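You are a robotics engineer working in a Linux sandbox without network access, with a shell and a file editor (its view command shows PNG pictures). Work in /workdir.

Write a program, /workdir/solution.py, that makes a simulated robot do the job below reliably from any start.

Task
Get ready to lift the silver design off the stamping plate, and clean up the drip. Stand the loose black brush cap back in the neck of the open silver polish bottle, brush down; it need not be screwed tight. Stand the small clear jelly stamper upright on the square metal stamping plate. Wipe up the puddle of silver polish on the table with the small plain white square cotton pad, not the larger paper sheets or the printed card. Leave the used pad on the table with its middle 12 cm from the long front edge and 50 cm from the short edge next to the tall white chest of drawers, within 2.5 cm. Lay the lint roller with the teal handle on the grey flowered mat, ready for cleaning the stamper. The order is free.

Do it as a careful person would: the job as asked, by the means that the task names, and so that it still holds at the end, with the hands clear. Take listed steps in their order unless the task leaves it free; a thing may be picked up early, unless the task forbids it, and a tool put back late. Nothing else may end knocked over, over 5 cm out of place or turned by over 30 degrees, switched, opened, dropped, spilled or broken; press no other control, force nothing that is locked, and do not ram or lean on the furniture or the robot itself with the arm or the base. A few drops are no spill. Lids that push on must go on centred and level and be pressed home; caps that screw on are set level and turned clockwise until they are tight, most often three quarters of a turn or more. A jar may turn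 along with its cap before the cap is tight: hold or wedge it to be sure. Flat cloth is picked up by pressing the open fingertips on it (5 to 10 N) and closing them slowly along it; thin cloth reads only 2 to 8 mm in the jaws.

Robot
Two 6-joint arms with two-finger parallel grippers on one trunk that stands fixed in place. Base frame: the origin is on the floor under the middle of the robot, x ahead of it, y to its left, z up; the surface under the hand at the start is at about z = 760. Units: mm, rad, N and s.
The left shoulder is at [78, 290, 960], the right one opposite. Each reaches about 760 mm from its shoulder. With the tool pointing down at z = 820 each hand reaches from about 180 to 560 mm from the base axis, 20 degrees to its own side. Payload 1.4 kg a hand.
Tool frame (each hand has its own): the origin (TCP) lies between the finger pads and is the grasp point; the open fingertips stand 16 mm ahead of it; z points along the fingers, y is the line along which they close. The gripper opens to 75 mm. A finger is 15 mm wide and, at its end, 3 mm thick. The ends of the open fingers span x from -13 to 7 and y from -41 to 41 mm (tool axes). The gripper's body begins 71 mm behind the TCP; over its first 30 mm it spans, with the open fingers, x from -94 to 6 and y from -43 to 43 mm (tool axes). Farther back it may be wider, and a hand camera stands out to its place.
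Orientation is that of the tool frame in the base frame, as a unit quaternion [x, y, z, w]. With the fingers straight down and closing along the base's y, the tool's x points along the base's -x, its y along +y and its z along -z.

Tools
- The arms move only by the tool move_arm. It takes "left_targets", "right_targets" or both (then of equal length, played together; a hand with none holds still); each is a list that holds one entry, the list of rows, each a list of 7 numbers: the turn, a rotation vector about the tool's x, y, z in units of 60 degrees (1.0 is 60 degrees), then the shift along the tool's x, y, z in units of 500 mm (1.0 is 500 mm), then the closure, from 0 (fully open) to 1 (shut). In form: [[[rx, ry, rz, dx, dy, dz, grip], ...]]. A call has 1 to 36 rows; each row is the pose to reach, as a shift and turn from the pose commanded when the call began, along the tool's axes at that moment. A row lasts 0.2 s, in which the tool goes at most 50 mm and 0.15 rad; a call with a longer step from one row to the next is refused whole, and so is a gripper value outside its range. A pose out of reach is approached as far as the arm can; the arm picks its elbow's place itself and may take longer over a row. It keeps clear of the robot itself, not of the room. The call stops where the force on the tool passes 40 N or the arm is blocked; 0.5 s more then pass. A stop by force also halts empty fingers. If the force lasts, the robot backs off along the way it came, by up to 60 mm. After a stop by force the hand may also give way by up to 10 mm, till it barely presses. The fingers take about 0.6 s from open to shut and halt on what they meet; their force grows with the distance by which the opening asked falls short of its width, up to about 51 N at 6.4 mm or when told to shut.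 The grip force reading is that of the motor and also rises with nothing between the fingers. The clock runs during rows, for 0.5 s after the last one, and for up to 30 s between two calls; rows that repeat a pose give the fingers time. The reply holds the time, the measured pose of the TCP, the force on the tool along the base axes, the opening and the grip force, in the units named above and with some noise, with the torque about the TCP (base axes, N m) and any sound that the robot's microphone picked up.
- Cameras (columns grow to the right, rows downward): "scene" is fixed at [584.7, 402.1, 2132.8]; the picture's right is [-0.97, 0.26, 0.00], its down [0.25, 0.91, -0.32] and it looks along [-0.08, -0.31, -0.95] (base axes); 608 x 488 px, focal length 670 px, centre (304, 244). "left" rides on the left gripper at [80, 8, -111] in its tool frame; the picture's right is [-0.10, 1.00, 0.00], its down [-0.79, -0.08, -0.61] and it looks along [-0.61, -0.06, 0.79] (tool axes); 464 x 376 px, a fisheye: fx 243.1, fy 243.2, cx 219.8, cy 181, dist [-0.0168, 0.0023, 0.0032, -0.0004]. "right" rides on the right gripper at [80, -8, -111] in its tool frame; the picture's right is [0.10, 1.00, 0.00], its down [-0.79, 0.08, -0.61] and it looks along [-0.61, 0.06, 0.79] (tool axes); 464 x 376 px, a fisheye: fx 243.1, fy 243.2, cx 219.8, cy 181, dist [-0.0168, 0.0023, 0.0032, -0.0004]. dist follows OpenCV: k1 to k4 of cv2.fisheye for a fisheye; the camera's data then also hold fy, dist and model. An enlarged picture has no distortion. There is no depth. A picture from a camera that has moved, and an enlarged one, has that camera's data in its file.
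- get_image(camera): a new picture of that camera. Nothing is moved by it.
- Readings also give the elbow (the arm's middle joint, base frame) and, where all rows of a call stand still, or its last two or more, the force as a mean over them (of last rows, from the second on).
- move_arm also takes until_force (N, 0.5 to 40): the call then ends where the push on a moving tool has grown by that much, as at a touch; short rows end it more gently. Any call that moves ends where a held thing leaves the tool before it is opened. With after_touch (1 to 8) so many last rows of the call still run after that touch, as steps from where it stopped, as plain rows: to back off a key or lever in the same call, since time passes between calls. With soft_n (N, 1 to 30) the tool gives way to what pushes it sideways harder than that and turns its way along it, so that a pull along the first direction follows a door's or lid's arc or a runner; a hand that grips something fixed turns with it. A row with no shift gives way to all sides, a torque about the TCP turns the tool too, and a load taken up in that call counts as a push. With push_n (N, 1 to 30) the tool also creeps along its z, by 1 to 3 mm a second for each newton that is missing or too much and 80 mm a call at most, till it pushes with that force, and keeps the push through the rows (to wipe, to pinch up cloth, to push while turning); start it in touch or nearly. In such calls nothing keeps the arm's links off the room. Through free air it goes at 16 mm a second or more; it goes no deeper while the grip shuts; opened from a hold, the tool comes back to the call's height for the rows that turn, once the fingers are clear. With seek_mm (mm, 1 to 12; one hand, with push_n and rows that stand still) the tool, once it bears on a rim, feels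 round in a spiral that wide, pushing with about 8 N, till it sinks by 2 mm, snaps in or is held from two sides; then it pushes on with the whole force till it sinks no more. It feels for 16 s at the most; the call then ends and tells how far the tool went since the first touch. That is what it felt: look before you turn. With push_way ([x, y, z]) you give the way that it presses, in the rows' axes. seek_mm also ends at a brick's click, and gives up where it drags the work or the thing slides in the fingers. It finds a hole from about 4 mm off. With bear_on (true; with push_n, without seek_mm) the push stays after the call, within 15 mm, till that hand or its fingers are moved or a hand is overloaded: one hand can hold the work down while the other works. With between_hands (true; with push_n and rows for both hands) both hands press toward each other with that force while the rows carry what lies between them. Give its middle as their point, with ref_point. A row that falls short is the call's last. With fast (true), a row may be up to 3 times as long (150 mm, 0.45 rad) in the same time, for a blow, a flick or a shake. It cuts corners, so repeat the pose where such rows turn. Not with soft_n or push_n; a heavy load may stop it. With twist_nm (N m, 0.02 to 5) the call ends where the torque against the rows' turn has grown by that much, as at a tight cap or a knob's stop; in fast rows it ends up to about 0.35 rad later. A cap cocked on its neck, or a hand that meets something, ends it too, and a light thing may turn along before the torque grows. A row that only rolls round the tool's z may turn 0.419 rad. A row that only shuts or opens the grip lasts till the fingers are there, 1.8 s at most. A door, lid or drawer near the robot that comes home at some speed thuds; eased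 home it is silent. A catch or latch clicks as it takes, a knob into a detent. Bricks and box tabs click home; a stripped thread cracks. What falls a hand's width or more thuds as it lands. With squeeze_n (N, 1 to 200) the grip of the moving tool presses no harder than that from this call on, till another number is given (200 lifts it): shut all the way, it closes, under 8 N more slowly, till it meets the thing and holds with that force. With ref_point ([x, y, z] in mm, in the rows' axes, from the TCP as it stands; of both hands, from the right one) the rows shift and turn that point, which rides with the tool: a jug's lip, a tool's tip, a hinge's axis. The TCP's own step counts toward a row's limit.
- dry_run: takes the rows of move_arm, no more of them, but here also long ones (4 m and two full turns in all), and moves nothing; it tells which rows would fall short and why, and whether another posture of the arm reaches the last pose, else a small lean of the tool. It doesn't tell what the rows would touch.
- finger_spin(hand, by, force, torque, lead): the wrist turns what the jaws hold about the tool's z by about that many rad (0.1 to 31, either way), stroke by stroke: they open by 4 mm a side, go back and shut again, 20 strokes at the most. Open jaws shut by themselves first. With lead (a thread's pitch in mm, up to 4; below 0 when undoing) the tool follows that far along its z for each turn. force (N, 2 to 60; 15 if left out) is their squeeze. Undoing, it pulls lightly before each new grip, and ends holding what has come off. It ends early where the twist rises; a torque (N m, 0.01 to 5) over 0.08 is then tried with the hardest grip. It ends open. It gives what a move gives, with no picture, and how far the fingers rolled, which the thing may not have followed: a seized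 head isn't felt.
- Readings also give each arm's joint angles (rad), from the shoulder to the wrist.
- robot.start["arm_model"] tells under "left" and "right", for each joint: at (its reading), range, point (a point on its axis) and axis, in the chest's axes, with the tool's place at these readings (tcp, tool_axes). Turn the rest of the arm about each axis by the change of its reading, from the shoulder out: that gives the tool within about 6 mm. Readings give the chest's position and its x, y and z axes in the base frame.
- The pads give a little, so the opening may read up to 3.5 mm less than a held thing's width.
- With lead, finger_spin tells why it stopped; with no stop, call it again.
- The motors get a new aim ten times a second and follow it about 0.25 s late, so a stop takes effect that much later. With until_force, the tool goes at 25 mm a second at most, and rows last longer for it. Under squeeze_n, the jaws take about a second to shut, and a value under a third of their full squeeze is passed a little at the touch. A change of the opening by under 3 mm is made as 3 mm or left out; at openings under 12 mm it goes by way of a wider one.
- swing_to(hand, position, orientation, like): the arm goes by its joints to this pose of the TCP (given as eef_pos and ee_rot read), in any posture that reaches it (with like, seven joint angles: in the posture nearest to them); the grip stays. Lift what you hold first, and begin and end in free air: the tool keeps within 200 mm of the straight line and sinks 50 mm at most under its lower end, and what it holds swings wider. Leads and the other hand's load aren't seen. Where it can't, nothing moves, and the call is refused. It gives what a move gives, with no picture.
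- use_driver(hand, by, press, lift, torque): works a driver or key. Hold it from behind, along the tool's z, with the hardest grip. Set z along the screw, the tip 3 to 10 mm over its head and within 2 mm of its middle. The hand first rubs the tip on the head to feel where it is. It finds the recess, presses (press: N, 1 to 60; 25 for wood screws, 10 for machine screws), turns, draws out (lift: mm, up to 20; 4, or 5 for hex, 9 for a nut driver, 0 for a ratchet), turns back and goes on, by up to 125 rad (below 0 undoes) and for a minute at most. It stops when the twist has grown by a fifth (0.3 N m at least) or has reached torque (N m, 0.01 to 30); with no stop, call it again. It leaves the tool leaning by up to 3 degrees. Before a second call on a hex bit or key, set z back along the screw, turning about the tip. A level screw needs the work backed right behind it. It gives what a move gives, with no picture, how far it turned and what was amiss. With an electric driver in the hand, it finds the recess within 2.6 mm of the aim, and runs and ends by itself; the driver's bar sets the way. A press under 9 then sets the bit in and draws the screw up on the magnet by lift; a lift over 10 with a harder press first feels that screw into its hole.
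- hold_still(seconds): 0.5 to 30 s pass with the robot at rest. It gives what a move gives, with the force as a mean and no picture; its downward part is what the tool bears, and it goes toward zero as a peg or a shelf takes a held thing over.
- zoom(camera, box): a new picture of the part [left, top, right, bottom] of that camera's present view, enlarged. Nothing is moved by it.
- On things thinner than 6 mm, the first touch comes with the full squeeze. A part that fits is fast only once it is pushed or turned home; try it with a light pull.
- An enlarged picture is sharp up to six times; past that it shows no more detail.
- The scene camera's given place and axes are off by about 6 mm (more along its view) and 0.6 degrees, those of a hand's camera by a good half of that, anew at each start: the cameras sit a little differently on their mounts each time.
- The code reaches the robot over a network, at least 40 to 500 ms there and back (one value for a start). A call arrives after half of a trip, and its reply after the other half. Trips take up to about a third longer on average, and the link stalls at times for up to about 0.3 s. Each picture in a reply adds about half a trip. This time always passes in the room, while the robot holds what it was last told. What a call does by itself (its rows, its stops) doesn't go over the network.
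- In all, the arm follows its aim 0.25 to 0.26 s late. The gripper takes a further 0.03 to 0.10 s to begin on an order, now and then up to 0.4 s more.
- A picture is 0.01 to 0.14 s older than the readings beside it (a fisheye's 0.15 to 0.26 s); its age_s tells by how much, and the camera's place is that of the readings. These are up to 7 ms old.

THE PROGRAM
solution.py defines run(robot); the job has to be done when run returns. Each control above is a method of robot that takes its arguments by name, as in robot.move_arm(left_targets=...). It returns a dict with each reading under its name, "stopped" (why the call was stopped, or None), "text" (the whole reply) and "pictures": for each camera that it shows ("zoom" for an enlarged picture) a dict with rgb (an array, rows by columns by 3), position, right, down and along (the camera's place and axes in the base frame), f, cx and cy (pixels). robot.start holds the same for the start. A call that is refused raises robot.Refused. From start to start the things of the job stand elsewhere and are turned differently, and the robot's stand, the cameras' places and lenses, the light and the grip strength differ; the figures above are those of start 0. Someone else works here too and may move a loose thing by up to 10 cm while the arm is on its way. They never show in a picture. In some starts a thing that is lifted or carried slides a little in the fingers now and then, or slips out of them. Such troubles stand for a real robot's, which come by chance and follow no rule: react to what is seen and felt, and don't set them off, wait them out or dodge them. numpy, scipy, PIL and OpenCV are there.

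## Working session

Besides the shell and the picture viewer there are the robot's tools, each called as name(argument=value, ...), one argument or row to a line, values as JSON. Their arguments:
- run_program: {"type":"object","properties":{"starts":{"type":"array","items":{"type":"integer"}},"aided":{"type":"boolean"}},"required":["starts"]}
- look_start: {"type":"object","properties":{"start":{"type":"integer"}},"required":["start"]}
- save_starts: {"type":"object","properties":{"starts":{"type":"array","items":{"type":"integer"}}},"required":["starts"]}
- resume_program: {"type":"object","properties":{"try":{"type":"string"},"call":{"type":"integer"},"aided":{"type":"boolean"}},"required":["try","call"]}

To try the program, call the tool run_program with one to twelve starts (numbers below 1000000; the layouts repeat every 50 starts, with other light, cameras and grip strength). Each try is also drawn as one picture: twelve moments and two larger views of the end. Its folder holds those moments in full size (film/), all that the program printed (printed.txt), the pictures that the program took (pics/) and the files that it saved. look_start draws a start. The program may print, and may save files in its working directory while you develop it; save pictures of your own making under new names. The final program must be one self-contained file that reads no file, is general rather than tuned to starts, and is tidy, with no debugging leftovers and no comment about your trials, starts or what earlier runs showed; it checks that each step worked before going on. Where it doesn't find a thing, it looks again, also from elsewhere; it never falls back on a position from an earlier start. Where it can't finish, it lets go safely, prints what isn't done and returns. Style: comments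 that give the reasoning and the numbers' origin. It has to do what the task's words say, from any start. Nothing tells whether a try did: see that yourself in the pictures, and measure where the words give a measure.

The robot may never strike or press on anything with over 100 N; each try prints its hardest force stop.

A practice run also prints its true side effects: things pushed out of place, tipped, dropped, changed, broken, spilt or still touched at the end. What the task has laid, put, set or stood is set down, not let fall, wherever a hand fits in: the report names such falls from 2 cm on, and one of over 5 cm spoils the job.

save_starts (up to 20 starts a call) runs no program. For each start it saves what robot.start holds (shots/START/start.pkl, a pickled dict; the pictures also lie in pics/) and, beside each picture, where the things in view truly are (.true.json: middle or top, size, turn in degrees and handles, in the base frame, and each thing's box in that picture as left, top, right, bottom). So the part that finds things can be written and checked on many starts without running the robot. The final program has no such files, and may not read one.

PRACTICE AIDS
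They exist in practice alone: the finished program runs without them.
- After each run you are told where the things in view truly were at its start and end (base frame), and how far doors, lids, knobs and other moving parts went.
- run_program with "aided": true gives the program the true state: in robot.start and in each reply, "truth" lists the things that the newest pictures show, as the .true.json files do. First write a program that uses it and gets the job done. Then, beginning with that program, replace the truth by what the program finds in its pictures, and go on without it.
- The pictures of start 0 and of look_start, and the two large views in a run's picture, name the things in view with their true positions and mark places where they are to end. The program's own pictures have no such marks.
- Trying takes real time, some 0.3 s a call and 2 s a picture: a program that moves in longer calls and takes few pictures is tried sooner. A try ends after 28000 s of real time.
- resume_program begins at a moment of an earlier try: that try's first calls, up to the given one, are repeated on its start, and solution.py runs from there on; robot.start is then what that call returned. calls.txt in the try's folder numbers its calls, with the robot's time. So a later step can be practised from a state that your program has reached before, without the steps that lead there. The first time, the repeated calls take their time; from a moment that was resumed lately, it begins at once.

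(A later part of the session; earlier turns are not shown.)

```bash
cd /workdir && cat src/h_job.py
```

```text
# ---------------------------------------------------------------- wiping

class PadSlide:
    """Slides the pad over the table under the fingertips, along the first route that an arm can do.

    A route is a list of stops: x, y, and within how many mm. The pace is 25 mm a second; slower,
    the pad soaks up no more, and only pushes what it cannot hold ahead of it as one bead.
    """

    OPENING, PUSH, STEP = 24.0, 1, 5.0  # the joints' friction adds some newtons to the push

    def __init__(self, arms, survey, routes):
        self.x, self.pressing = survey[PAD], False
        for self.stops in routes:
            self.cost, self.R, self.arm = min((self.plan(arm, survey) for arm in arms), key=lambda plan: plan[0])
            if np.isfinite(self.cost):
                return
        raise Trouble("neither arm can slide the pad along its way")

    def plan(self, arm, survey):
        """The hand keeps its axes all the way. As it strays by a centimetre, it needs that much reach and room."""
        places = lifted(np.array([self.x[:2]] + [stop[:2] for stop in self.stops]), PAD.z + FINGER[3, 2])
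        azimuth = np.radians(np.arange(-120, 121, 5.0))
        R, cost = leaning(azimuth, 0.0), (azimuth + 0.96 * arm.sign) ** 2  # this way the camera also sees the mat
        for p in polyline(places, 3):
            p = np.tile(p, (len(R), 1))
            cost += stretch(arm, p, R) + crowding(arm, p, R, self.OPENING, survey.obstacles())
            cost += survey.robot_stand[0](p + R @ arm.mount[0]) < 5  # from over the stand the pad is hidden
            cost[arm.solve(p, R)[1] < 10] = np.inf
        balls, things = hand_shape(arm, self.OPENING), survey.loose_things()
        for p in polyline(places, 12):
            room = min(np.linalg.norm(p - places[0]) / 4, 12)  # it begins where it is sent
            cost[clearance(balls, np.tile(p, (len(R), 1)), R, things) < room] = np.inf
        return cost.min(), R[cost.argmin()], arm

    def over(self, height):
        return lifted(self.x, PAD.z + FINGER[3, 2] + height), self.R

    def run(self):
        self.arm.swing([self.arm.aside(300, 400, 0.5), self.arm.solve(*self.over(130))[0]], opening=self.OPENING)
        self.press()
        while self.stops:
            *stop, within = self.stops[0]
            self.slide(stop, within)
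            self.stops = self.stops[1:]

    def press(self):
        arm = self.arm
        arm.swing([arm.solve(*self.over(60))[0]], opening=self.OPENING)
        arm.locate()
        for height, reach in ((22, 12), (4, 6)):
            self.x = sight(arm, PAD, self.x, reach)
            arm.approach(*self.over(height))
        self.pressing = True
        arm.play([arm.aim] * 8, push_n=self.PUSH)

    def slide(self, stop, within):
        """The joints' friction and the pad's slip take up a part of each go, so each is checked by sight."""
        arm = self.arm
        for _ in range(8):
            way, before = lifted(stop - self.x[:2], 0.0), arm.pose()[0]
            if np.linalg.norm(way) < within:
                return
            try:
                arm.glide(before + way, self.STEP, push_n=self.PUSH)
                arm.locate()
            finally:  # a go that is stopped has moved the pad, too
                here = arm.pose()[0]
                self.x = self.x + at_height(here - before, 0)
            self.x = sight(arm, PAD, self.x, 10)
            if np.linalg.norm(here[:2] - self.x[:2]) > 14:  # the fingers have slid toward its edge
                self.release()
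                self.press()
        if np.linalg.norm(stop - self.x[:2]) > within + 10:
            raise Trouble("the pad does not follow the fingers")

    def clings(self, pressed):
        """Whether the pad has come up with the fingers, wholly or by an edge; flat, it scores over 0.45."""
        view = self.arm.picture()
        held, flat = PAD.fit(view.placed(pressed.C, pressed.R), self.x, 5)[1], PAD.fit(view, self.x, 10)[1]
        return flat < max(held, 0.4)

    def release(self):
        """Takes the sideways pull off, lest the hand flick the pad, and lifts.

        A wet pad can cling to the fingertips; then they are spread farther before the next lift.
        """
        arm = self.arm
        for opening in (32, 50, OPEN) if self.pressing else ():
            p, R = arm.forward(arm.joints())
            arm.play(arm.rows([arm.inverse(at_height(p, arm.aim[0][2]), R)[0]], 8))
            arm.jaws(opening)
            pressed = arm.camera()
            for _ in range(4):  # the aim has crept down by an unknown way
                if arm.camera().C[2] < pressed.C[2] + 14:
                    arm.glide(arm.pose()[0] + 18 * UP, 4)
            arm.locate()
            if not self.clings(pressed):
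                break
            arm.glide(self.over(2)[0], 4)
        if self.pressing:
            arm.rise(30)
            arm.swing([arm.inverse(*arm.aim)[0]])
        self.pressing = False


# ---------------------------------------------------------------- the job

class Job:
    """Looks, does the first step that is still open, and looks again, till all are done."""

    TRIES = 6
    FROM_FRONT, FROM_SIDE = 120.0, 500.0  # the pad's place
    # From where the right hand sees an edge of the table and the mat: x and y from the mat, z, lean.
    FRONT_VIEWS = (-300, -360, 1000, 0), (-300, -400, 1000, 0), (-300, -400, 1030, 0.15)
    SIDE_VIEWS = (-230, -430, 1000, 0.15), (-260, -480, 1020, 0.2), (-230, -470, 980, 0.1), (-100, -500, 1040, 0.15)

    def __init__(self, robot):
        self.robot = robot
        self.arms = [Arm(robot, side) for side in ("right", "left")]
        for arm in self.arms:
            for y in (470, 400, 330):  # over the plain table the fingers' outlines are clear
                arm.swing([arm.aside(300, y, 0.6)])
                if arm.find_fingers():
                    break
        centre, yaw = thrice(lambda: find_mat(SceneCamera(robot, 0.0).picture(), np.array([600, 0, MAT_Z]), 84))
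        facing = -yaw  # the mat's long side runs along the table's front
        self.robot_stand = robot_stand(facing)
        for arm in self.arms:
            arm.face(facing)
            arm.park()
        self.mat = thrice(lambda: Mat(SceneCamera(robot, facing), turn(2, facing) @ centre))
        for arm in self.arms:
            self.calibrate(arm)
        self.survey = self.puddle = self.pad_goal = self.lean = self.bottle_home = None
        self.left, self.guesses = {}, []
        self.roller_laid, self.wipes = False, 0

    def calibrate(self, arm):
        """Sees the mat in postures as different as those that the steps will need."""
        arm.mat = self.mat
        near = unit((arm.shoulder - self.mat.centre) * [1, 1, 0])
        for short, z, lean, roll in ((160, 900, 0.25, 0), (85, 880, 0.55, 1.5), (85, 880, 0.55, -1.5),
                                     (50, 880, 0.75, 0)):
            arm.swing([arm.toward(at_height(self.mat.centre + short * near, z), lean, roll)])
            arm.locate()
        arm.park()

    # -- finding

    def other_plans(self):
        yield self.survey.around()
        yield from self.hand_plans(0.6)

    def hand_plans(self, step):
        """The parts of the table that each hand can get over."""
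        for arm in self.arms[::-1]:
            plans = []
            for x, y, lean in ((-290, 380, 0), (-290, 130, 0), (-130, 100, 0.35), (-130, 300, 0.35)):
                arm.swing([arm.toward(at_height(self.mat.centre + [x, -arm.sign * y, 0], 960), lean)], opening=OPEN)
                view, (p, R) = arm.locate() or arm.picture(), arm.pose()
                plans.append(Plan([view], at_height(p + 250 * R[:, 2], MAT_Z), (190, 190), step))
            arm.park()
            yield from plans

    def need(self, *shapes):
        plans = self.other_plans()
        while missing := [shape for shape in shapes if self.survey[shape] is None]:
            plan = next(plans, None)
            if plan is None:
                raise Trouble(f"{missing[0].name} is nowhere to be seen")
            for shape in missing:
                self.survey.seek(shape, plan)

    def edge_by_hand(self, poses, *rays):
        """A table's edge as the right hand sees it, best from where it also sees the mat and thus knows its place.

        A robot that stands at a slant does not get to all of those places; at need it looks from where it parks.
        """
        arm, edge = self.arms[0], None
        try:
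            for dx, dy, z, lean in poses:
                p = at_height(self.mat.centre + [dx, dy, 0], z)
                if not 180 < arm.range(p) < 560:
                    continue
                arm.swing([arm.aside(300, 400, 0.5), arm.solve(p, leaning(-0.4, lean))[0]], opening=OPEN)
                self.robot.hold_still(seconds=0.5)
                picture = arm.picture()
                located = self.mat.locate(picture, 12) or self.mat.locate(picture, 36)
                seen = table_edge(located or picture, *rays)
                edge = seen or edge
                if seen and located:
                    break
        finally:
            arm.park()
        edge = edge or table_edge(arm.picture(), *rays) or table_edge(self.mat.scene.picture(), *rays)
        if edge is None:
            raise Trouble("the table's edge is not to be seen")
        return edge

    def find_pad_goal(self):
        """Measures from the table's edges. The chest of drawers is at its right end.

        That end is mostly beyond the scene camera's picture, and the robot's stand may hide the front edge.
        """
        if self.pad_goal is None:
            start, back = at_height(self.mat.centre + [-200, 0, 0], TABLE_Z), heading(np.pi)
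            front, out = (table_edge(self.mat.scene.picture(), start - [0, 100, 0], back, 400, 160)
                          or self.edge_by_hand(self.FRONT_VIEWS, start - [0, 550, 0], back, 150, 80))
            right = np.cross(UP, out)
            start = front - 160 * out + ((start - front) @ right + 480) * right
            side, _ = self.edge_by_hand(self.SIDE_VIEWS, start, right, 150, 30)
            self.pad_goal = (front - self.FROM_FRONT * out + ((side - front) @ right - self.FROM_SIDE) * right)[:2]
        return self.pad_goal

    # -- the steps, and how each is seen to be done

    def perform(self, action):
        try:
            action.run()
        finally:
            with contextlib.suppress(Trouble):
                action.release()
            action.arm.withdraw()

    def look(self):
        stands, self.survey = self.survey.stands if self.survey else [], None  # two at once take much memory
        self.survey = thrice(lambda: Survey(self.mat, self.robot_stand, self.left, stands))

    def cap_is_in(self):
        return self.survey[CAPPED] is not None and np.linalg.norm(self.lean) < STRAIGHT

    def fetch_bottle(self, arm):
        """Brings it well within an arm's reach, and clear of the 190 mm that a hand needs behind the stamper."""
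        others = [x[:2] for x in (self.survey[STAMPER], self.survey[PLATE]) if x is not None]

        def wish(x):
            near = sum(np.maximum(190 - np.linalg.norm(x - other, axis=-1), 0) ** 2 for other in others)
            return np.maximum(arm.range(x) - 540, 0) ** 2 / 100 + near / 400

        fetch = BottleErrand(self.arms, self.survey, BOTTLE, wish)
        if self.bottle_home is None:
            self.bottle_home = fetch.x
        self.perform(fetch)
        self.look()

    def plan_cap(self):
        """An arm holds the cap upright up to 626 mm from its shoulder, and needs some of that to correct."""
        self.need(CAP, BOTTLE)
        with contextlib.suppress(Trouble):
            action = CapErrand(self.arms, self.survey)
            if action.arm.range(self.survey[BOTTLE]) < 595:
                return action
        arm = min(self.arms, key=lambda arm: arm.range(self.survey[CAP]))
        if arm.range(self.survey[BOTTLE]) > 560:
            self.fetch_bottle(arm)
            self.need(CAP, BOTTLE)
        return CapErrand(self.arms, self.survey)

    def put_cap_in(self):
        apart = self.survey[CAP] is not None and self.survey[BOTTLE] is not None
        if self.lean is None or apart:
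            action = self.plan_cap()
        else:
            action = CapPinch(self.arms, self.survey, self.left[CAPPED], self.lean)
        try:
            self.perform(action)
        finally:
            if action.lean is not None:
                self.left[CAPPED], self.lean = action.bottle, action.lean

    def bottle_shape(self):
        return BOTTLE if self.survey[CAPPED] is None else CAPPED

    def bottle_is_back(self):
        x = self.survey[self.bottle_shape()]
        return self.bottle_home is None or (x is not None and np.linalg.norm(x - self.bottle_home) < 25)

    def put_bottle_back(self):
        shape = self.bottle_shape()
        self.need(shape)
        action = BottleErrand(self.arms, self.survey, shape, lambda x: ((x - self.bottle_home) ** 2).sum(-1) / 25)
        self.perform(action)
        self.left[shape] = action.goal[0][:2]

    def stamper_stands(self):
        stamper, plate = self.survey[STAMPER], self.survey[PLATE]
        return stamper is not None and plate is not None and np.linalg.norm(stamper - plate[:2]) < 12

    def guess_stamper(self):
        """Over a flower its rings score little better than look-alikes; the hand camera tells before it grips."""
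        for x, score in self.survey.candidates(STAMPER, self.survey.around()):
            if score > STAMPER.least / 2 and all(np.linalg.norm(x - other) > 15 for other in self.guesses):
                self.guesses.append(x)
                self.survey.places[STAMPER] = x
                return

    def stand_stamper(self):
        if self.survey[STAMPER] is None:
            self.guess_stamper()
        self.need(STAMPER, PLATE)
        if not self.stamper_stands():
            self.left[STAMPER] = self.left[PLATE] = self.survey[PLATE]
            self.perform(StamperErrand(self.arms, self.survey))

    def roller_lies(self):
        """If it has slipped out over the mat, it is taken up again and laid down properly."""
        x = self.survey[ROLLER]
        return (self.roller_laid and x is not None
                and self.survey.on_mat(lifted(x, MAT_Z) + np.outer([-60, 95], heading(x[2])), 0).all())

    def lay_roller(self):
        self.need(ROLLER)
        if not self.roller_lies():
            self.roller_laid = False
            self.perform(RollerErrand(self.arms, self.survey))
            self.roller_laid = True

    def is_wiped(self):
        """The pad is full with about four fifths of the puddle's 1100 mm²; the rest can only be thinned out.

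        What two strokes leave away from the puddle's place is a film, which a third would just spread.
        """
        patches = self.survey.puddles(self.survey.wide)
        if self.wipes > 1:
            patches = [patch[np.linalg.norm(patch - self.puddle, axis=1) < 30] for patch in patches]
        return self.wipes > 0 and sum(map(len, patches)) < (90 if self.wipes == 1 else 350)

    def find_puddle(self):
        for plan in itertools.chain([self.survey.wide], self.hand_plans(1.0)):
            for puddle in self.survey.puddles(plan):
                return puddle.mean(0)
        raise Trouble("the puddle is nowhere to be seen")

    def wipe(self):
        """Round the puddle, then through it in one straight stroke that goes on to the pad's place.

        What the pad cannot hold would be left as a bead where the stroke turns or ends; a long
        stroke rubs it out. The lane leaves room for half the puddle and half the pad's diagonal.
        """
        self.need(PAD)
        goal, middle = (*self.find_pad_goal(), 6), self.find_puddle()
        if not self.wipes:
            self.puddle = middle
        axes = -turn(2, self.mat.yaw)[:2, :2].T  # away from the mat, and to the right

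        def stop(aside, along, within):
            return (*(middle[:2] + [aside, along] @ axes), within)

        def from_stand(stop):
            return self.robot_stand[0](np.array(stop))

        pad, place = ((np.array(p[:2]) - middle[:2]) @ axes.T for p in (self.survey[PAD], goal))
        lanes = [[stop(aside, along, 12) for along in (62, -62) if along < pad[1] + 30] for aside in (68, -68)]
        lane = min(lanes, key=lambda lane: any(from_stand(stop) < 53 for stop in lane))  # the hand needs that
        slant = np.clip(place[0] / max(place[1], 1), -0.25, 0.25)
        strokes = [[stop(-62 * s, -62, 5), stop(far * s, far, 35), goal] for s, far in ((slant, 200), (0, 150))]
        strokes += [[stop(0, -62, 5), stop(0, far, 20)] for far in (200, 150, 100)]  # for the other arm to go on
        strokes.sort(key=lambda stroke: from_stand(stroke[1]) < 70)  # nearer, the stand hides the pad
        slide = PadSlide(self.arms, self.survey, [lane + stroke for stroke in strokes])
        to_come = len(slide.stops) - len(lane) - 1
        try:
            self.slide_pad(slide)
        finally:
            self.wipes += len(slide.stops) <= to_come

    def pad_lies(self):
        """Of the 25 mm allowed, 8 are kept for the errors of measuring."""
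        pad = self.survey[PAD]
        return pad is not None and self.pad_goal is not None and np.linalg.norm(pad[:2] - self.pad_goal) < 17

    def leave_pad(self):
        """Where no arm reaches both the pad and its place, one brings it half way for the other."""
        self.need(PAD)
        goal = self.find_pad_goal()
        if not self.pad_lies():
            half_way = (goal + self.survey[PAD][:2]) / 2
            self.slide_pad(PadSlide(self.arms, self.survey, [[(*goal, 6)], [(*half_way, 15)]]))

    def slide_pad(self, slide):
        try:
            self.perform(slide)
        finally:
            self.left[PAD] = slide.x

    def work(self):
        """Returns the steps that are not done. The cap is first, since it lies against the plate."""
        steps = {"stand the brush cap in the bottle": (self.cap_is_in, self.put_cap_in),
                 "stand the stamper on the plate": (self.stamper_stands, self.stand_stamper),
                 "put the bottle back where it stood": (self.bottle_is_back, self.put_bottle_back),
                 "lay the lint roller on the mat": (self.roller_lies, self.lay_roller),
                 "wipe up the puddle": (self.is_wiped, self.wipe),
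                 "leave the pad at its place": (self.pad_lies, self.leave_pad)}
        cap, stamper, bottle, roller, *_ = tries = dict.fromkeys(steps, 0)
        # The bottle is fetched for the sake of cap and stamper, and the roller must not take its place meanwhile.
        waits = {bottle: {cap, stamper}, roller: {bottle}}
        while True:
            self.look()
            undone = [name for name, (done, _) in steps.items() if not done()]
            to_try = [name for name in undone if tries[name] < self.TRIES]
            to_try = [name for name in to_try if waits.get(name, set()).isdisjoint(to_try)]
            if not to_try:
                return undone
            name = min(to_try, key=lambda name: tries[name] // 2)  # after two tries, others go first
            tries[name] += 1
            try:
                steps[name][1]()
            except (Trouble, self.robot.Refused, ValueError) as trouble:  # the last: a fit had nothing to go on
                print(f"Could not {name} this time: {trouble}")


def run(robot):
    try:
        undone = Job(robot).work()
    except (Trouble, robot.Refused, ValueError) as trouble:
        print(f"The job is not done: {trouble}")
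        return
    print("Not done: " + "; ".join(undone) if undone else "All steps are done.")
```

```bash
cd /workdir && ls -la v/b082.png v/b083.png; python - <<'E'
import re
s=open('t127.py').read()
s=s.replace("        S=last_survey(run,which);P=S.wide\n","        try: S=last_survey(run,which)\n        except IndexError: print('no survey',run);pair.append(np.zeros(ims[0].shape,np.uint8));continue\n        P=S.wide\n")
open('t127.py','w').write(s)
E
python t127.py $(ls -d runs/083_* | xargs -n1 basename) && cp v/b.png v/b083.png; ls -la v/b08*.png
```

```text
-rw-r--r-- 1 agent agent 1036580 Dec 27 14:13 v/b082.png
no survey 083_start535
-rw-r--r-- 1 agent agent 1036580 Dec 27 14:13 v/b082.png
-rw-r--r-- 1 agent agent 1168289 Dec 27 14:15 v/b083.png
ls: cannot access 'v/b083.png': No such file or directory
```

View /workdir/v/b083.png

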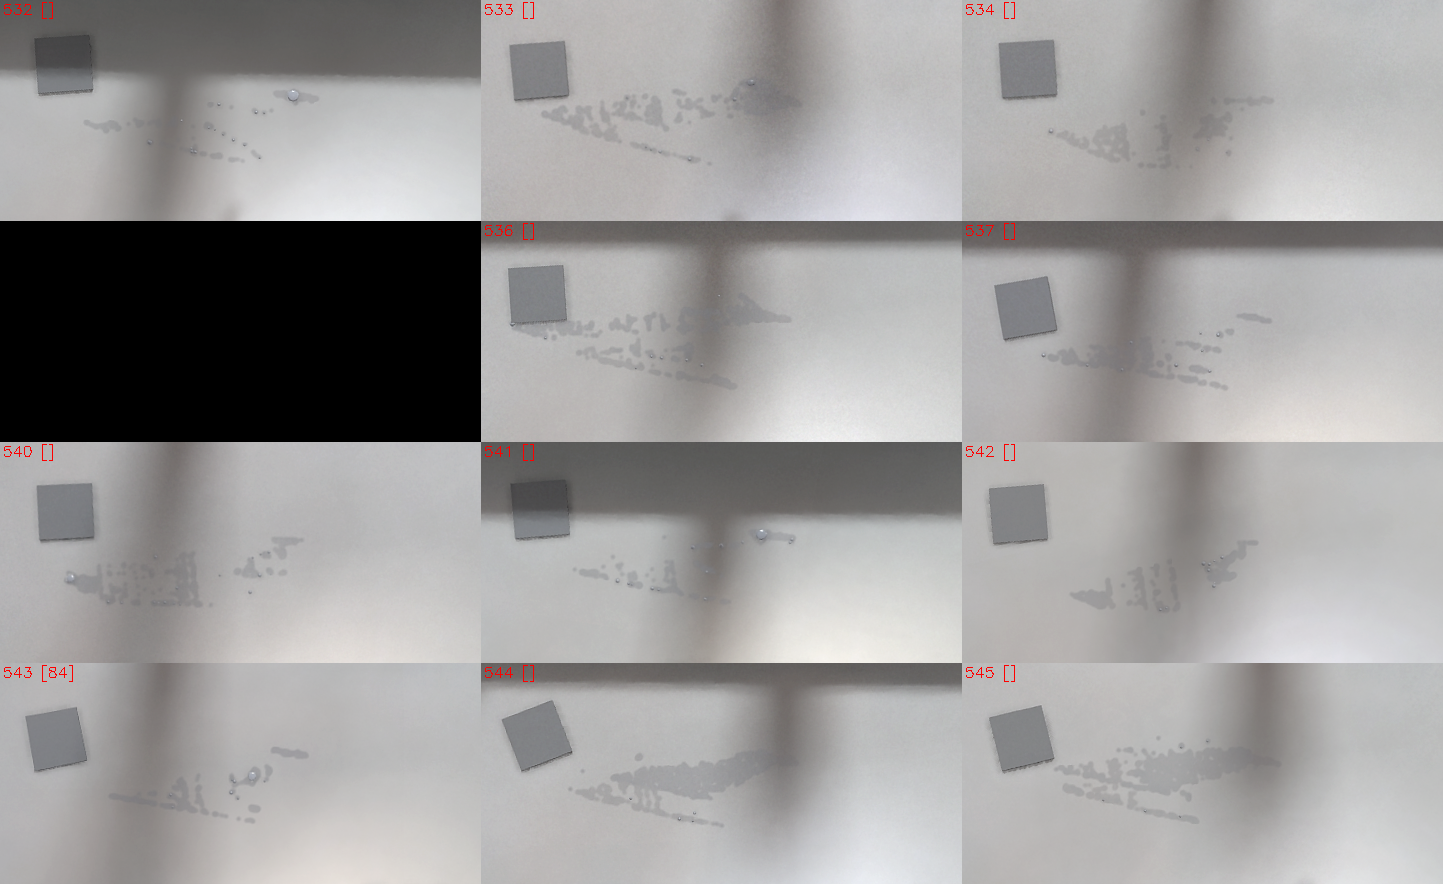

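View /workdir/v/b082.png

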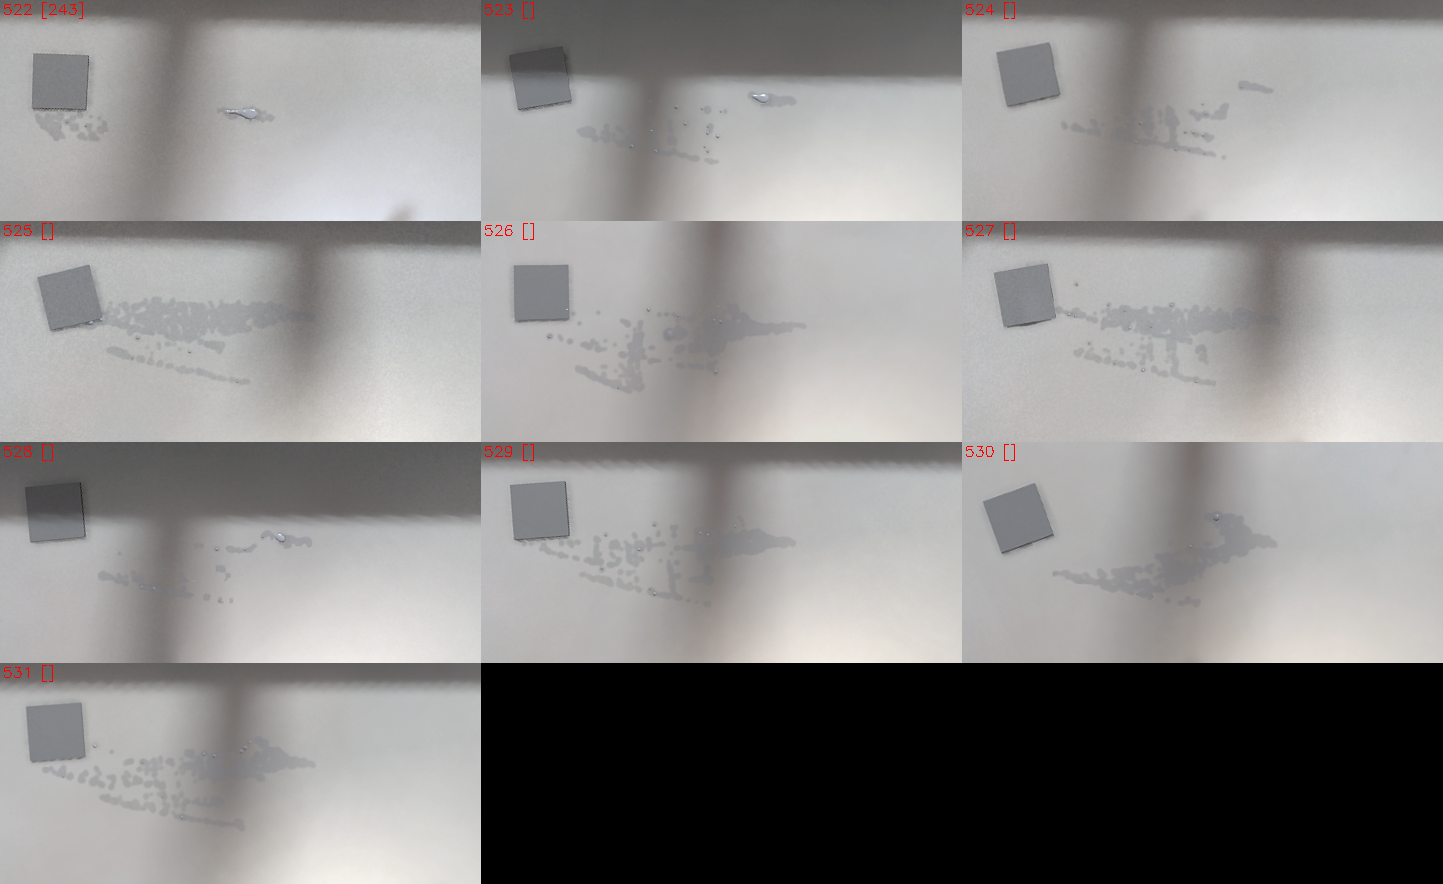

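View /workdir/runs/083_start535/film.png

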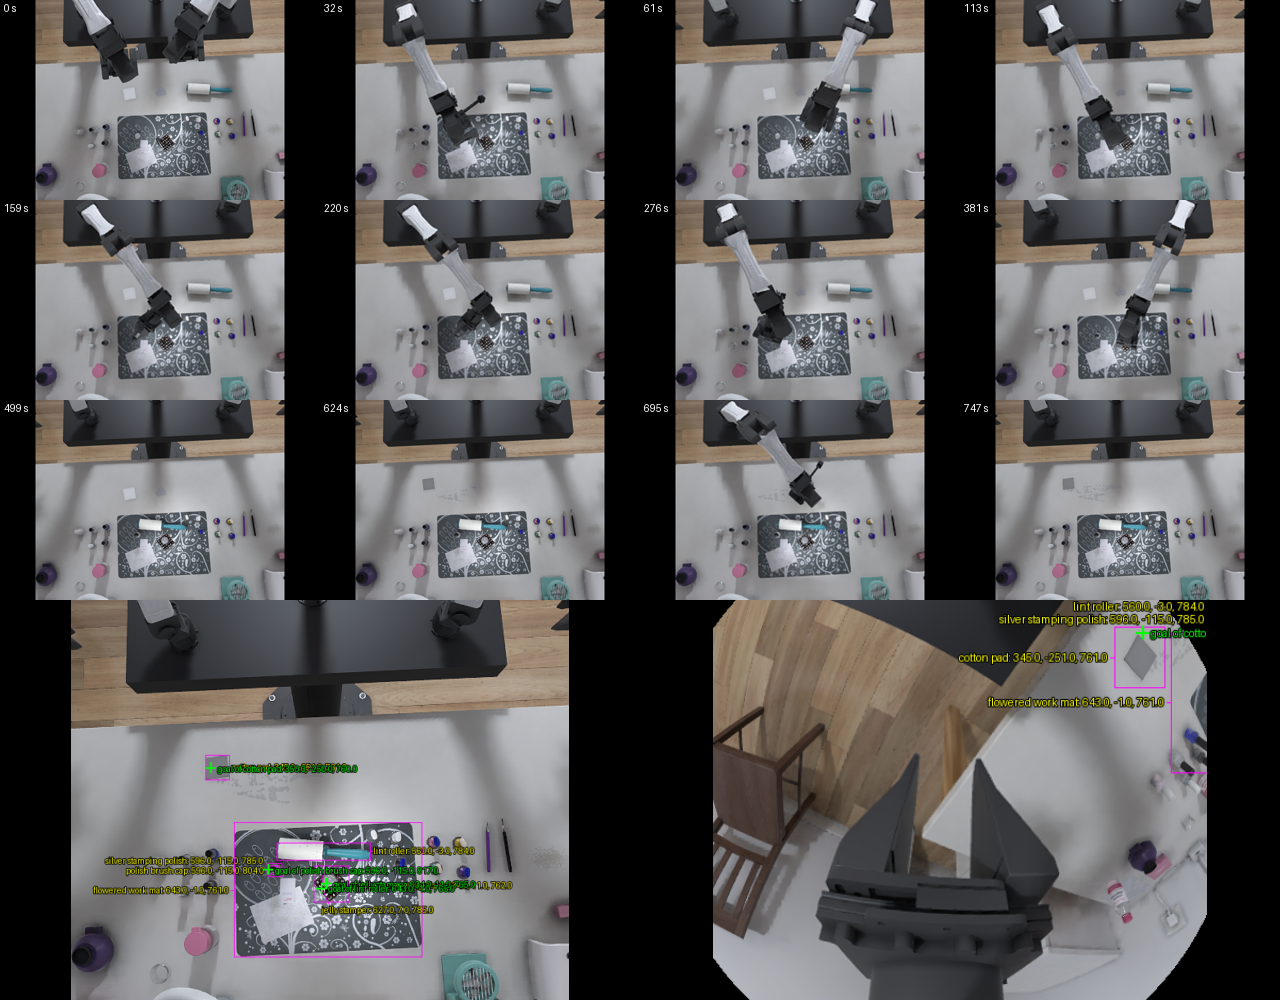

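```bash
cd /workdir && grep -n "STRAIGHT" src/*.py; sed -n '/^class CapPinch/,/^class StamperErrand/p' src/g_errand.py | head -150; grep -n "CAPPED" src/e_things.py src/f_survey.py
```

```text
src/e_things.py:245:STRAIGHT = 6.0  # the cap's top is nearer than this to the bottle's axis only in its place
src/g_errand.py:445:            top = lifted(foot + lean, SEATED_Z + 5 * (np.linalg.norm(lean, axis=-1) > STRAIGHT))
src/g_errand.py:502:        if self.lean @ planned > STRAIGHT:
src/h_job.py:233:        return self.survey[CAPPED] is not None and np.linalg.norm(self.lean) < STRAIGHT
class CapPinch(CapErrand):
    """Rights a cap that has caught on the rim. It leans to the side to which it is off, so the
    fingers close gently along that line; that slides it over the neck, and it drops home.
    """

    OPENING = 56.0

    def __init__(self, arms, survey, bottle, lean):
        self.bottle, self.lean, self.holding = bottle, lean, False
        azimuth, tilt = combinations(np.radians(np.arange(0, 360, 7.5)), np.radians(np.arange(0, 61, 7.5)))
        R = leaning(azimuth, tilt)
        p = at_height(-2 * unit(lean), SEATED_Z - 8) - R @ [-2, 0, 8]  # the pads' middle, 2 mm past the axis
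        poses = compose(frame(bottle), (p, R))
        cost = (heading(azimuth)[:, :2] @ unit(lean) / 0.2) ** 2 + (tilt - 0.4) ** 2
        cost = np.array([cost + stretch(arm, *poses) + crowding(arm, *poses, self.OPENING, survey.obstacles())
                         for arm in arms])
        which, k = np.unravel_index(cost.argmin(), cost.shape)
        self.cost, self.arm, self.grip = cost.min(), arms[which], (p[k], R[k])
        if not np.isfinite(self.cost):
            raise Trouble("neither arm can get at the leaning brush cap")

    def run(self):
        arm, self.base, planned = self.arm, frame(self.bottle), unit(self.lean)
        self.come_over()
        arm.approach(*self.over(35))
        self.look_at_lean()
        self.base = frame(self.bottle)
        if self.lean @ planned > STRAIGHT:
            arm.approach(*self.over(20))
            arm.settle(self.over(8)[0], (2, 4))
            arm.settle(self.over(0)[0], (1, 3), 5)
            arm.jaws(0, squeeze_n=3)
            arm.jaws(self.OPENING)
            self.look_at_lean()
src/e_things.py:251:CAPPED = Upright("the capped bottle", 0.42, 0.3, [(8.0, SEATED_Z - 0.8)] + BODY, [(14, 795), (8.2, SEATED_Z)])
src/f_survey.py:19:        for shape in (BOTTLE, CAPPED, PLATE, CAP, STAMPER):
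src/f_survey.py:33:            rings = [ring for rival in (NAIL_STAND, BOTTLE, CAPPED) for ring in rival.find(plan, 16)]
src/f_survey.py:45:        if shape is CAPPED:  # the other bottles have caps, too
src/f_survey.py:46:            return self[BOTTLE] is None and CAPPED in self.left and np.linalg.norm(x - self.left[CAPPED]) < 110
src/f_survey.py:48:            return self[CAPPED] is None
src/f_survey.py:59:        others, stands = [x for x in (self[BOTTLE], self[CAPPED], self[STAMPER]) if x is not None], []
```

View /workdir/runs/083_start534/film.png

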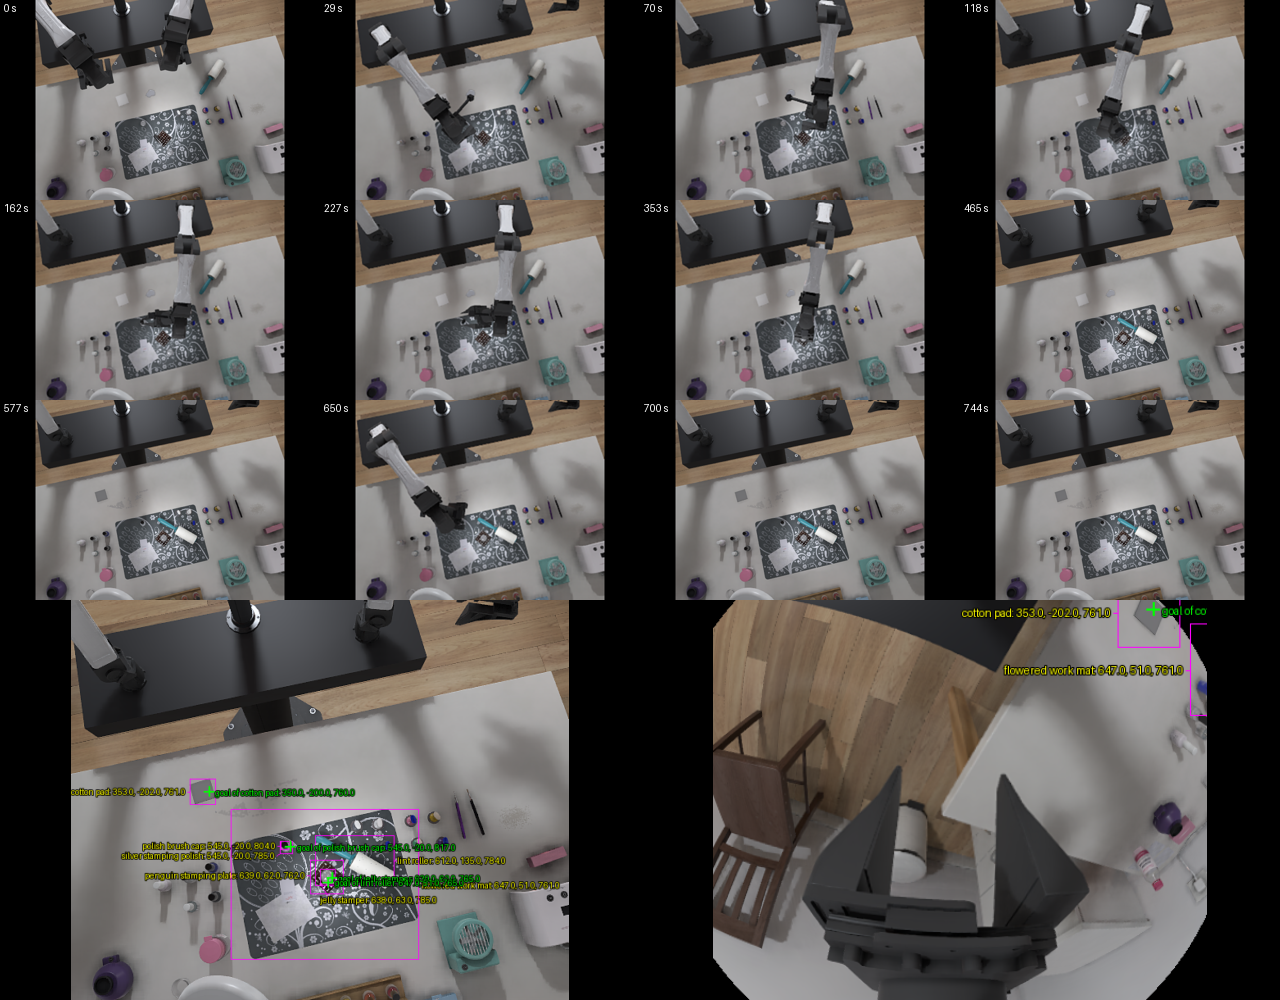

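```bash
cd /workdir && sed -n 1,110p src/f_survey.py; sed -n 236,257p src/e_things.py; sed -n 425,462p src/g_errand.py; tail -75 runs/083_start534/calls.txt | cut -c1-90 | awk '{print $1,$2,$3,$4,$5}' | tr '\n' ';'
```

```text
# ---------------------------------------------------------------- the table as a whole

class Survey:
    """What the scene camera shows while the arms are parked.

    left tells where things were last left, and stands where the nail stands were at the last look.
    """

    def __init__(self, mat, robot_stand, left, stands):
        self.mat, self.robot_stand = mat, robot_stand
        mat.refresh()
        self.half = np.abs(mat.outline() - mat.centre).max(0)[:2]
        self.near = Plan(mat.views, mat.centre, self.half, 0.4, 25)
        middle, half = at_height(mat.centre + [-130, 40, 0], TABLE_Z), (320, 500)
        self.wide = Plan(mat.scene.cover(corners(middle, half), 0.9), middle, half, 1.0)
        self.places, self.left = {}, left
        for shape in (BOTTLE, CAPPED, PLATE, CAP, STAMPER):
            self.seek(shape, self.near)
        for shape in (ROLLER, PAD):
            self.seek(shape, self.wide)
        self.stands = self._stands(stands)
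        self.clutter = self._clutter()

    def __getitem__(self, shape):
        return self.places.get(shape)

    def candidates(self, shape, plan):
        """The places in a plan at which a thing may be, with their scores, the best first."""
        found = shape.find(plan, 16, self.left.get(shape))
        if shape is STAMPER:  # the rings of stands and bottles are like its own, but far clearer
            rings = [ring for rival in (NAIL_STAND, BOTTLE, CAPPED) for ring in rival.find(plan, 16)]
            found = [(x, score) for x, score in found
                     if all(np.linalg.norm(x - place) > 26 or rival < max(0.45, 1.3 * score) for place, rival in rings)]
        return [(x, score) for x, score in found if self._credible(shape, x)]

    def seek(self, shape, plan):
        """Notes the place at which a plan shows a thing, if it does."""
        for x, score in self.candidates(shape, plan)[:1]:
            if score > shape.least:
                self.places[shape] = x

    def _credible(self, shape, x):
        if shape is CAPPED:  # the other bottles have caps, too
            return self[BOTTLE] is None and CAPPED in self.left and np.linalg.norm(x - self.left[CAPPED]) < 110
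        if shape is CAP:
            return self[CAPPED] is None
        if shape is PLATE:  # a corner of the mat has two of its sides
            return self.on_mat(lifted(x, MAT_Z), 36)
        if shape is PAD:  # the sheets lie on the mat, and the robot's stand has square corners
            return not self.on_mat(lifted(x, MAT_Z), 0) and self.robot_stand[0](x) > 10
        return True

    def _stands(self, earlier):
        """Those in sight, and those that a fallen roller may hide."""
        roller = [] if self[ROLLER] is None else ROLLER.blocks(self[ROLLER])
        hidden = [x for x in earlier if any(distance(x) < 25 for distance, _ in roller)]
        others, stands = [x for x in (self[BOTTLE], self[CAPPED], self[STAMPER]) if x is not None], []
        for x in [x for x, score in NAIL_STAND.find(self.near) if score > NAIL_STAND.least] + hidden:
            if all(np.linalg.norm(x - other) > 29 for other in others + stands):  # nearer, it is the same ring
                stands.append(x)
        return stands

    def on_mat(self, points, margin):
        return (np.abs(self.mat.local(points)) < MAT_HALF - margin).all(-1)

    def around(self):
        """A sharp plan that also takes in the table round the mat."""
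        return Plan(self.mat.scene.cover(self.mat.outline(125), 0.4), self.mat.centre, self.half + 125, 0.4)

    def loose_things(self, without=None):
        things = [(shape, x) for shape, x in self.places.items() if shape is not without]
        things += [(NAIL_STAND, x) for x in self.stands]
        return [part for shape, x in things for part in shape.blocks(x)] + self.clutter

    def obstacles(self, without=None):
        return self.loose_things(without) + [self.robot_stand]

    def _clutter(self):
        """Whatever has sharp edges beside and behind the mat, taken as tall as it might be for its width."""
        plan = self.wide
        shade = np.log(plan.view.rgb + 12.0)
        sharp = np.linalg.norm(plan.blurred(shade, 0.9) - plan.blurred(shade, 2.5), axis=2) > 0.04
        off_mat = ~self.on_mat(plan.points, -9)
        sharp &= ndimage.minimum_filter(plan.seen, 15) & off_mat
        sharp &= self.mat.local(plan.points)[..., 0] > -MAT_HALF[0] - 10
        for shape, x in self.places.items():
            for distance, _ in shape.blocks(x):
                sharp &= plan.map(distance) > 20
        found = []
        for gap, width, height in ((3, 4, 15), (8, 22, 72), (3, 58, 180)):  # pens, polish bottles, jars
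            mask = ndimage.binary_fill_holes(cv2.morphologyEx(np.uint8(broad(sharp, 1)), cv2.MORPH_CLOSE, disc(gap)))
            found.append((plan.distance_to(broad(mask & off_mat, width / 2)), TABLE_Z + height))
        return found

    def bare_mat(self, without):
        """A function that tells how far points lie inside the part of the mat on which nothing else is."""
        plan = self.near
        shade, mat = np.log(grey(plan.view.rgb) + 12), plan.map(lambda p: self.on_mat(p, 0)) & plan.seen
        pale = np.maximum(plan.relief, shade - np.percentile(shade[mat], 30) - 0.25)
        taken = broad(plan.blurred(pale, 1.0) > 0.3, 14 / plan.step) | ~mat  # sheets and cards
        things = self.obstacles(without)
        if self[PLATE] is not None:
            things.append(block(self[PLATE], 0, MAT_Z, (30, 30)))
        for distance, _ in things:
            taken |= plan.map(distance) < 1
        inside = plan.distance_to(taken)
        return lambda points: inside(points) * self.on_mat(points, 0)

            length, width = np.sqrt(12 / len(xy)) * spread
            if 70 < length < 135 and 12 < width < 32:
                for axis in (along, -along):
                    start = xy.mean(0) + axis * ((xy - xy.mean(0)) @ axis).min() + self.radius * axis
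                    found.append(self.fit(plan.view, np.append(start, np.arctan2(axis[1], axis[0])), 8))
        return sorted(found, key=lambda f: -f[1])


NECK_Z, SEATED_Z = 808.5, 834.2  # the bottle's rim, and the top of the cap in its place
STRAIGHT = 6.0  # the cap's top is nearer than this to the bottle's axis only in its place
RIM, BODY = [(4.125, NECK_Z), (5.625, NECK_Z)], [(12.75, 787), (13.75, 762.25)]
# The rim, the thread, the lower end of the bore, the polish, the shoulder and the foot.
NECK = Glass(0.33, RIM + [(5.9, 805.7, -2.2, 2.2, 24), (4.0, 797.4, 1.9, 4.4, 14), (12.1, 789.5),
                          (13.6, 791.5, 1.4, 4.9, 19), (13.5, 761.7, -1.2, 1.2, 17)])
BOTTLE = Upright("the open bottle", 0.42, 0.3, RIM + BODY, [(14, 795), (7, NECK_Z)])
CAPPED = Upright("the capped bottle", 0.42, 0.3, [(8.0, SEATED_Z - 0.8)] + BODY, [(14, 795), (8.2, SEATED_Z)])
STAMPER = Stamper("the stamper", 0.22, 0.23, [(14.9, 761.5), (16.7, 799.5), (16.6, 804.25), (13.1, 816)], [(17, 819)])
NAIL_STAND = Upright("a nail stand", 0.42, 0.3, [(15.85, 762), (11.25, 762)], [(17, 796)])
PLATE = Plate("the plate", 0.28, 0.18, 59.4, MAT_Z + 1)
PAD = Square("the cotton pad", 0.6, 0.12, 55, TABLE_Z + 2)
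CAP = LyingCap("the brush cap", 0.68, 0.25)
ROLLER = Roller("the lint roller", 0.55, 0.25)
                if self.steer(BRUSH_END, -6.5, off)[2] < 3.5:
                    break
            self.look_at_grip()
            if self.where(BRUSH_END)[2] < -3:
                return
            self.arm.rise(10)
            self.sight_bottle()
        raise Trouble("the brush does not find the bottle's neck")

    def look_at_lean(self):
        """In its place the cap stands straight. Caught on the rim, its top is 12 mm aside and 5 mm higher.

        The bottle may have shifted a little, so the cap's foot is fitted, too.
        """
        top = arc(at_height(self.bottle, SEATED_Z), UP, 22, self.arm.camera().C)
        view = self.arm.enlarged(np.concatenate([top, self.bottle_outline()]))
        mm = view.f[0] / np.linalg.norm(at_height(self.bottle, SEATED_Z - 15) - view.C)  # in pixels

        def score(v):  # by length, since a foreshortened outline finds look-alikes; all of it has 110 mm
            foot, lean = self.bottle + v[:, :2], v[:, 2:]
            top = lifted(foot + lean, SEATED_Z + 5 * (np.linalg.norm(lean, axis=-1) > STRAIGHT))
            axis = unit(lifted(foot + lean / 8, NECK_Z) - top)
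            mouth = top + CAP_LENGTH * axis
            lines = [arc(top + 0.8 * axis, axis, 8.0, view.C, count=17),
                     *flanks(top + 3 * axis, mouth, CAP_RADIUS, view.C, 11),
                     arc(mouth, axis, CAP_RADIUS, view.C, -1.2, 1.2, 11)]
            return edges.length(lines) / (110 * mm) - 0.004 * (v[:, :2] ** 2).sum(-1)

        found = np.zeros(4)
        for blur, reach, step in ((0.4, [4, 4, 16, 16], [1, 1, 0.7, 0.7]), (0.2, [1.5] * 4, [0.3] * 4)):
            edges = Edges(view, max(1.2, blur * mm))
            found, quality = search(score, found, reach, step)
        if quality < 0.38:
            raise Trouble("the brush cap is not to be seen on the bottle")
        self.bottle, self.lean = self.bottle + found[:2], found[2:]

    def deliver(self):
        """Lets the cap go just over the rim, brush inside; it sinks the last centimetre by itself.
478 644.6 s move_arm ;479 645.6 s hold_still ;480 645.7 s get_image ;481 646.1 s zoom ;482 650.1 s move_arm ;483 652.2 s move_arm ;484 658.2 s move_arm ;485 658.2 s get_image ;486 658.5 s zoom ;487 658.5 s zoom ;488 658.6 s zoom ;489 658.7 s zoom ;490 658.8 s zoom ;491 658.9 s zoom ;492 659.0 s zoom ;493 659.0 s zoom ;494 659.1 s zoom ;495 661.1 s zoom ;496 661.2 s zoom ;497 661.3 s zoom ;498 661.3 s zoom ;499 661.4 s zoom ;500 661.5 s zoom ;501 680.9 s move_arm ;502 682.0 s hold_still ;503 682.1 s get_image ;504 686.4 s move_arm ;505 687.5 s hold_still ;506 687.5 s get_image ;507 688.0 s zoom ;508 691.9 s move_arm ;509 694.2 s move_arm ;510 700.2 s move_arm ;511 700.3 s get_image ;512 700.5 s zoom ;513 700.6 s zoom ;514 700.7 s zoom ;515 700.8 s zoom ;516 700.9 s zoom ;517 701.0 s zoom ;518 701.0 s zoom ;519 701.1 s zoom ;520 701.2 s zoom ;521 703.2 s zoom ;522 703.2 s zoom ;523 703.3 s zoom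 ;524 703.4 s zoom ;525 703.5 s zoom ;526 703.6 s zoom ;527 722.3 s move_arm ;528 723.3 s hold_still ;529 723.4 s get_image ;530 727.0 s move_arm ;531 728.1 s hold_still ;532 728.1 s get_image ;533 728.5 s zoom ;534 732.3 s move_arm ;535 734.6 s move_arm ;536 740.8 s move_arm ;537 740.8 s get_image ;538 741.0 s zoom ;539 741.1 s zoom ;540 741.2 s zoom ;541 741.3 s zoom ;542 741.3 s zoom ;543 741.4 s zoom ;544 741.5 s zoom ;545 741.6 s zoom ;546 741.7 s zoom ;547 743.5 s zoom ;548 743.5 s zoom ;549 743.6 s zoom ;550 743.7 s zoom ;551 743.8 s zoom ;552 743.9 s zoom ;
```

```bash
cd /workdir && cat > t140.py <<'E'
import sys
from t125 import *
M.Survey._stands=lambda *a:[];M.Survey._clutter=lambda *a:[]
M.Survey.seek=lambda *a:None
S=last_survey(sys.argv[1])
for sh in (M.BOTTLE,M.CAPPED,M.CAP): print(sh.name,sh.least,[(x.round(0),round(float(s),2)) for x,s in sh.find(S.near,16)[:3]])
x=np.array(eval(sys.argv[2]),float)
pts=M.grid(M.at_height(x,800),(45,45),0.2)
Image.fromarray(np.clip(S.near.view.sample(pts)*1.5,0,255).astype(np.uint8)).save('v/a.png')
E
python t140.py 083_start534 "[545,-20,0]"
```

```text
the open bottle 0.42 [(array([545., -40.]), 0.46), (array([737., -11.]), 0.31), (array([604., 203.]), 0.27)]
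the capped bottle 0.42 [(array([545., -40.]), 0.68), (array([738., -10.]), 0.32), (array([605., 202.]), 0.32)]
the brush cap 0.68 [(array([570.,  95.,   4.]), 0.58), (array([570.,  95.,   7.]), 0.55), (array([651.,  61.,   2.]), 0.49)]
```

View /workdir/v/a.png

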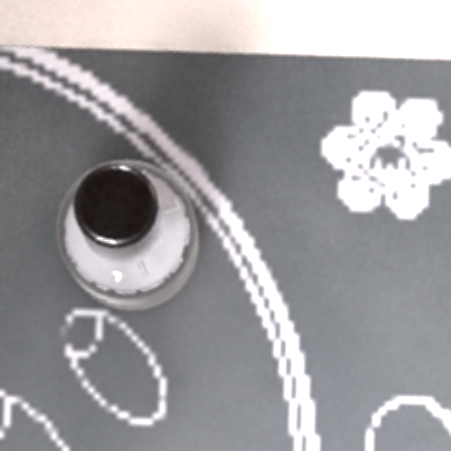

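```bash
cd /workdir && nproc && cat > t141.py <<'E'
import sys
from t125 import *
M.Survey._stands=lambda *a:[];M.Survey._clutter=lambda *a:[]
M.Survey.seek=lambda *a:None
run=sys.argv[1];out=[run[9:]]
for which in (0,-1):
    try: S=last_survey(run,which)
    except Exception as e: out.append('--');continue
    B,C=M.BOTTLE.find(S.near,16),M.CAPPED.find(S.near,16)
    x=(B if which==0 else C)[0][0]
    sc=lambda F:max([float(s) for p,s in F if np.linalg.norm(p-x)<26]+[0])
    out.append(f'open {sc(B):.2f} capped {sc(C):.2f}')
print(' | '.join(out))
E
ls -d runs/08[0-3]_* | xargs -n1 basename | OMP_NUM_THREADS=1 timeout 560 xargs -P 4 -n1 python t141.py | sort | paste - -
```

```text
2
296 | open 0.60 capped 0.52 | open 0.42 capped 0.66	299 | open 0.60 capped 0.44 | open 0.34 capped 0.53
500 | open 0.59 capped 0.31 | open 0.00 capped 0.48	501 | open 0.72 capped 0.62 | open 0.34 capped 0.70
502 | open 0.70 capped 0.54 | open 0.36 capped 0.69	503 | open 0.59 capped 0.31 | open 0.22 capped 0.47
504 | open 0.60 capped 0.41 | open 0.30 capped 0.51	505 | open 0.56 capped 0.52 | open 0.36 capped 0.60
506 | open 0.64 capped 0.50 | open 0.34 capped 0.71	507 | open 0.62 capped 0.47 | open 0.25 capped 0.52
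508 | open 0.62 capped 0.29 | open 0.00 capped 0.43	509 | open 0.65 capped 0.42 | open 0.22 capped 0.43
510 | open 0.62 capped 0.50 | open 0.38 capped 0.70	511 | open 0.59 capped 0.39 | open 0.25 capped 0.52
512 | open 0.66 capped 0.58 | open 0.39 capped 0.67	513 | open 0.55 capped 0.42 | open 0.29 capped 0.53
514 | open 0.62 capped 0.41 | open 0.00 capped 0.59	515 | open 0.64 capped 0.54 | open 0.30 capped 0.57
516 | open 0.60 capped 0.46 | open 0.24 capped 0.58	517 | open 0.58 capped 0.29 | open 0.00 capped 0.48
518 | open 0.32 capped 0.28 | open 0.26 capped 0.56	519 | open 0.64 capped 0.54 | open 0.34 capped 0.54
520 | open 0.67 capped 0.48 | open 0.39 capped 0.56	521 | open 0.34 capped 0.60 | open 0.32 capped 0.58
522 | open 0.59 capped 0.48 | open 0.36 capped 0.58	523 | open 0.67 capped 0.53 | open 0.30 capped 0.53
524 | open 0.68 capped 0.45 | open 0.25 capped 0.57	525 | open 0.68 capped 0.63 | open 0.36 capped 0.72
526 | open 0.65 capped 0.54 | open 0.35 capped 0.59	527 | open 0.57 capped 0.37 | open 0.22 capped 0.49
528 | open 0.56 capped 0.48 | open 0.25 capped 0.59	529 | open 0.60 capped 0.43 | open 0.30 capped 0.55
530 | open 0.66 capped 0.44 | open 0.00 capped 0.56	531 | open 0.59 capped 0.41 | open 0.26 capped 0.51
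532 | open 0.77 capped 0.62 | open 0.42 capped 0.65	533 | open 0.71 capped 0.46 | open 0.25 capped 0.55
534 | open 0.71 capped 0.59 | open 0.46 capped 0.68	535 | open 0.64 capped 0.58 | --
536 | open 0.59 capped 0.60 | open 0.33 capped 0.60	537 | open 0.50 capped 0.45 | open 0.30 capped 0.59
538 | open 0.62 capped 0.37 | open 0.23 capped 0.48	539 | open 0.52 capped 0.32 | open 0.22 capped 0.42
540 | open 0.32 capped 0.34 | open 0.37 capped 0.60	541 | open 0.63 capped 0.54 | open 0.35 capped 0.53
542 | open 0.61 capped 0.48 | open 0.31 capped 0.59	543 | open 0.62 capped 0.51 | open 0.34 capped 0.63
544 | open 0.65 capped 0.60 | open 0.35 capped 0.65	545 | open 0.62 capped 0.42 | open 0.27 capped 0.53
```

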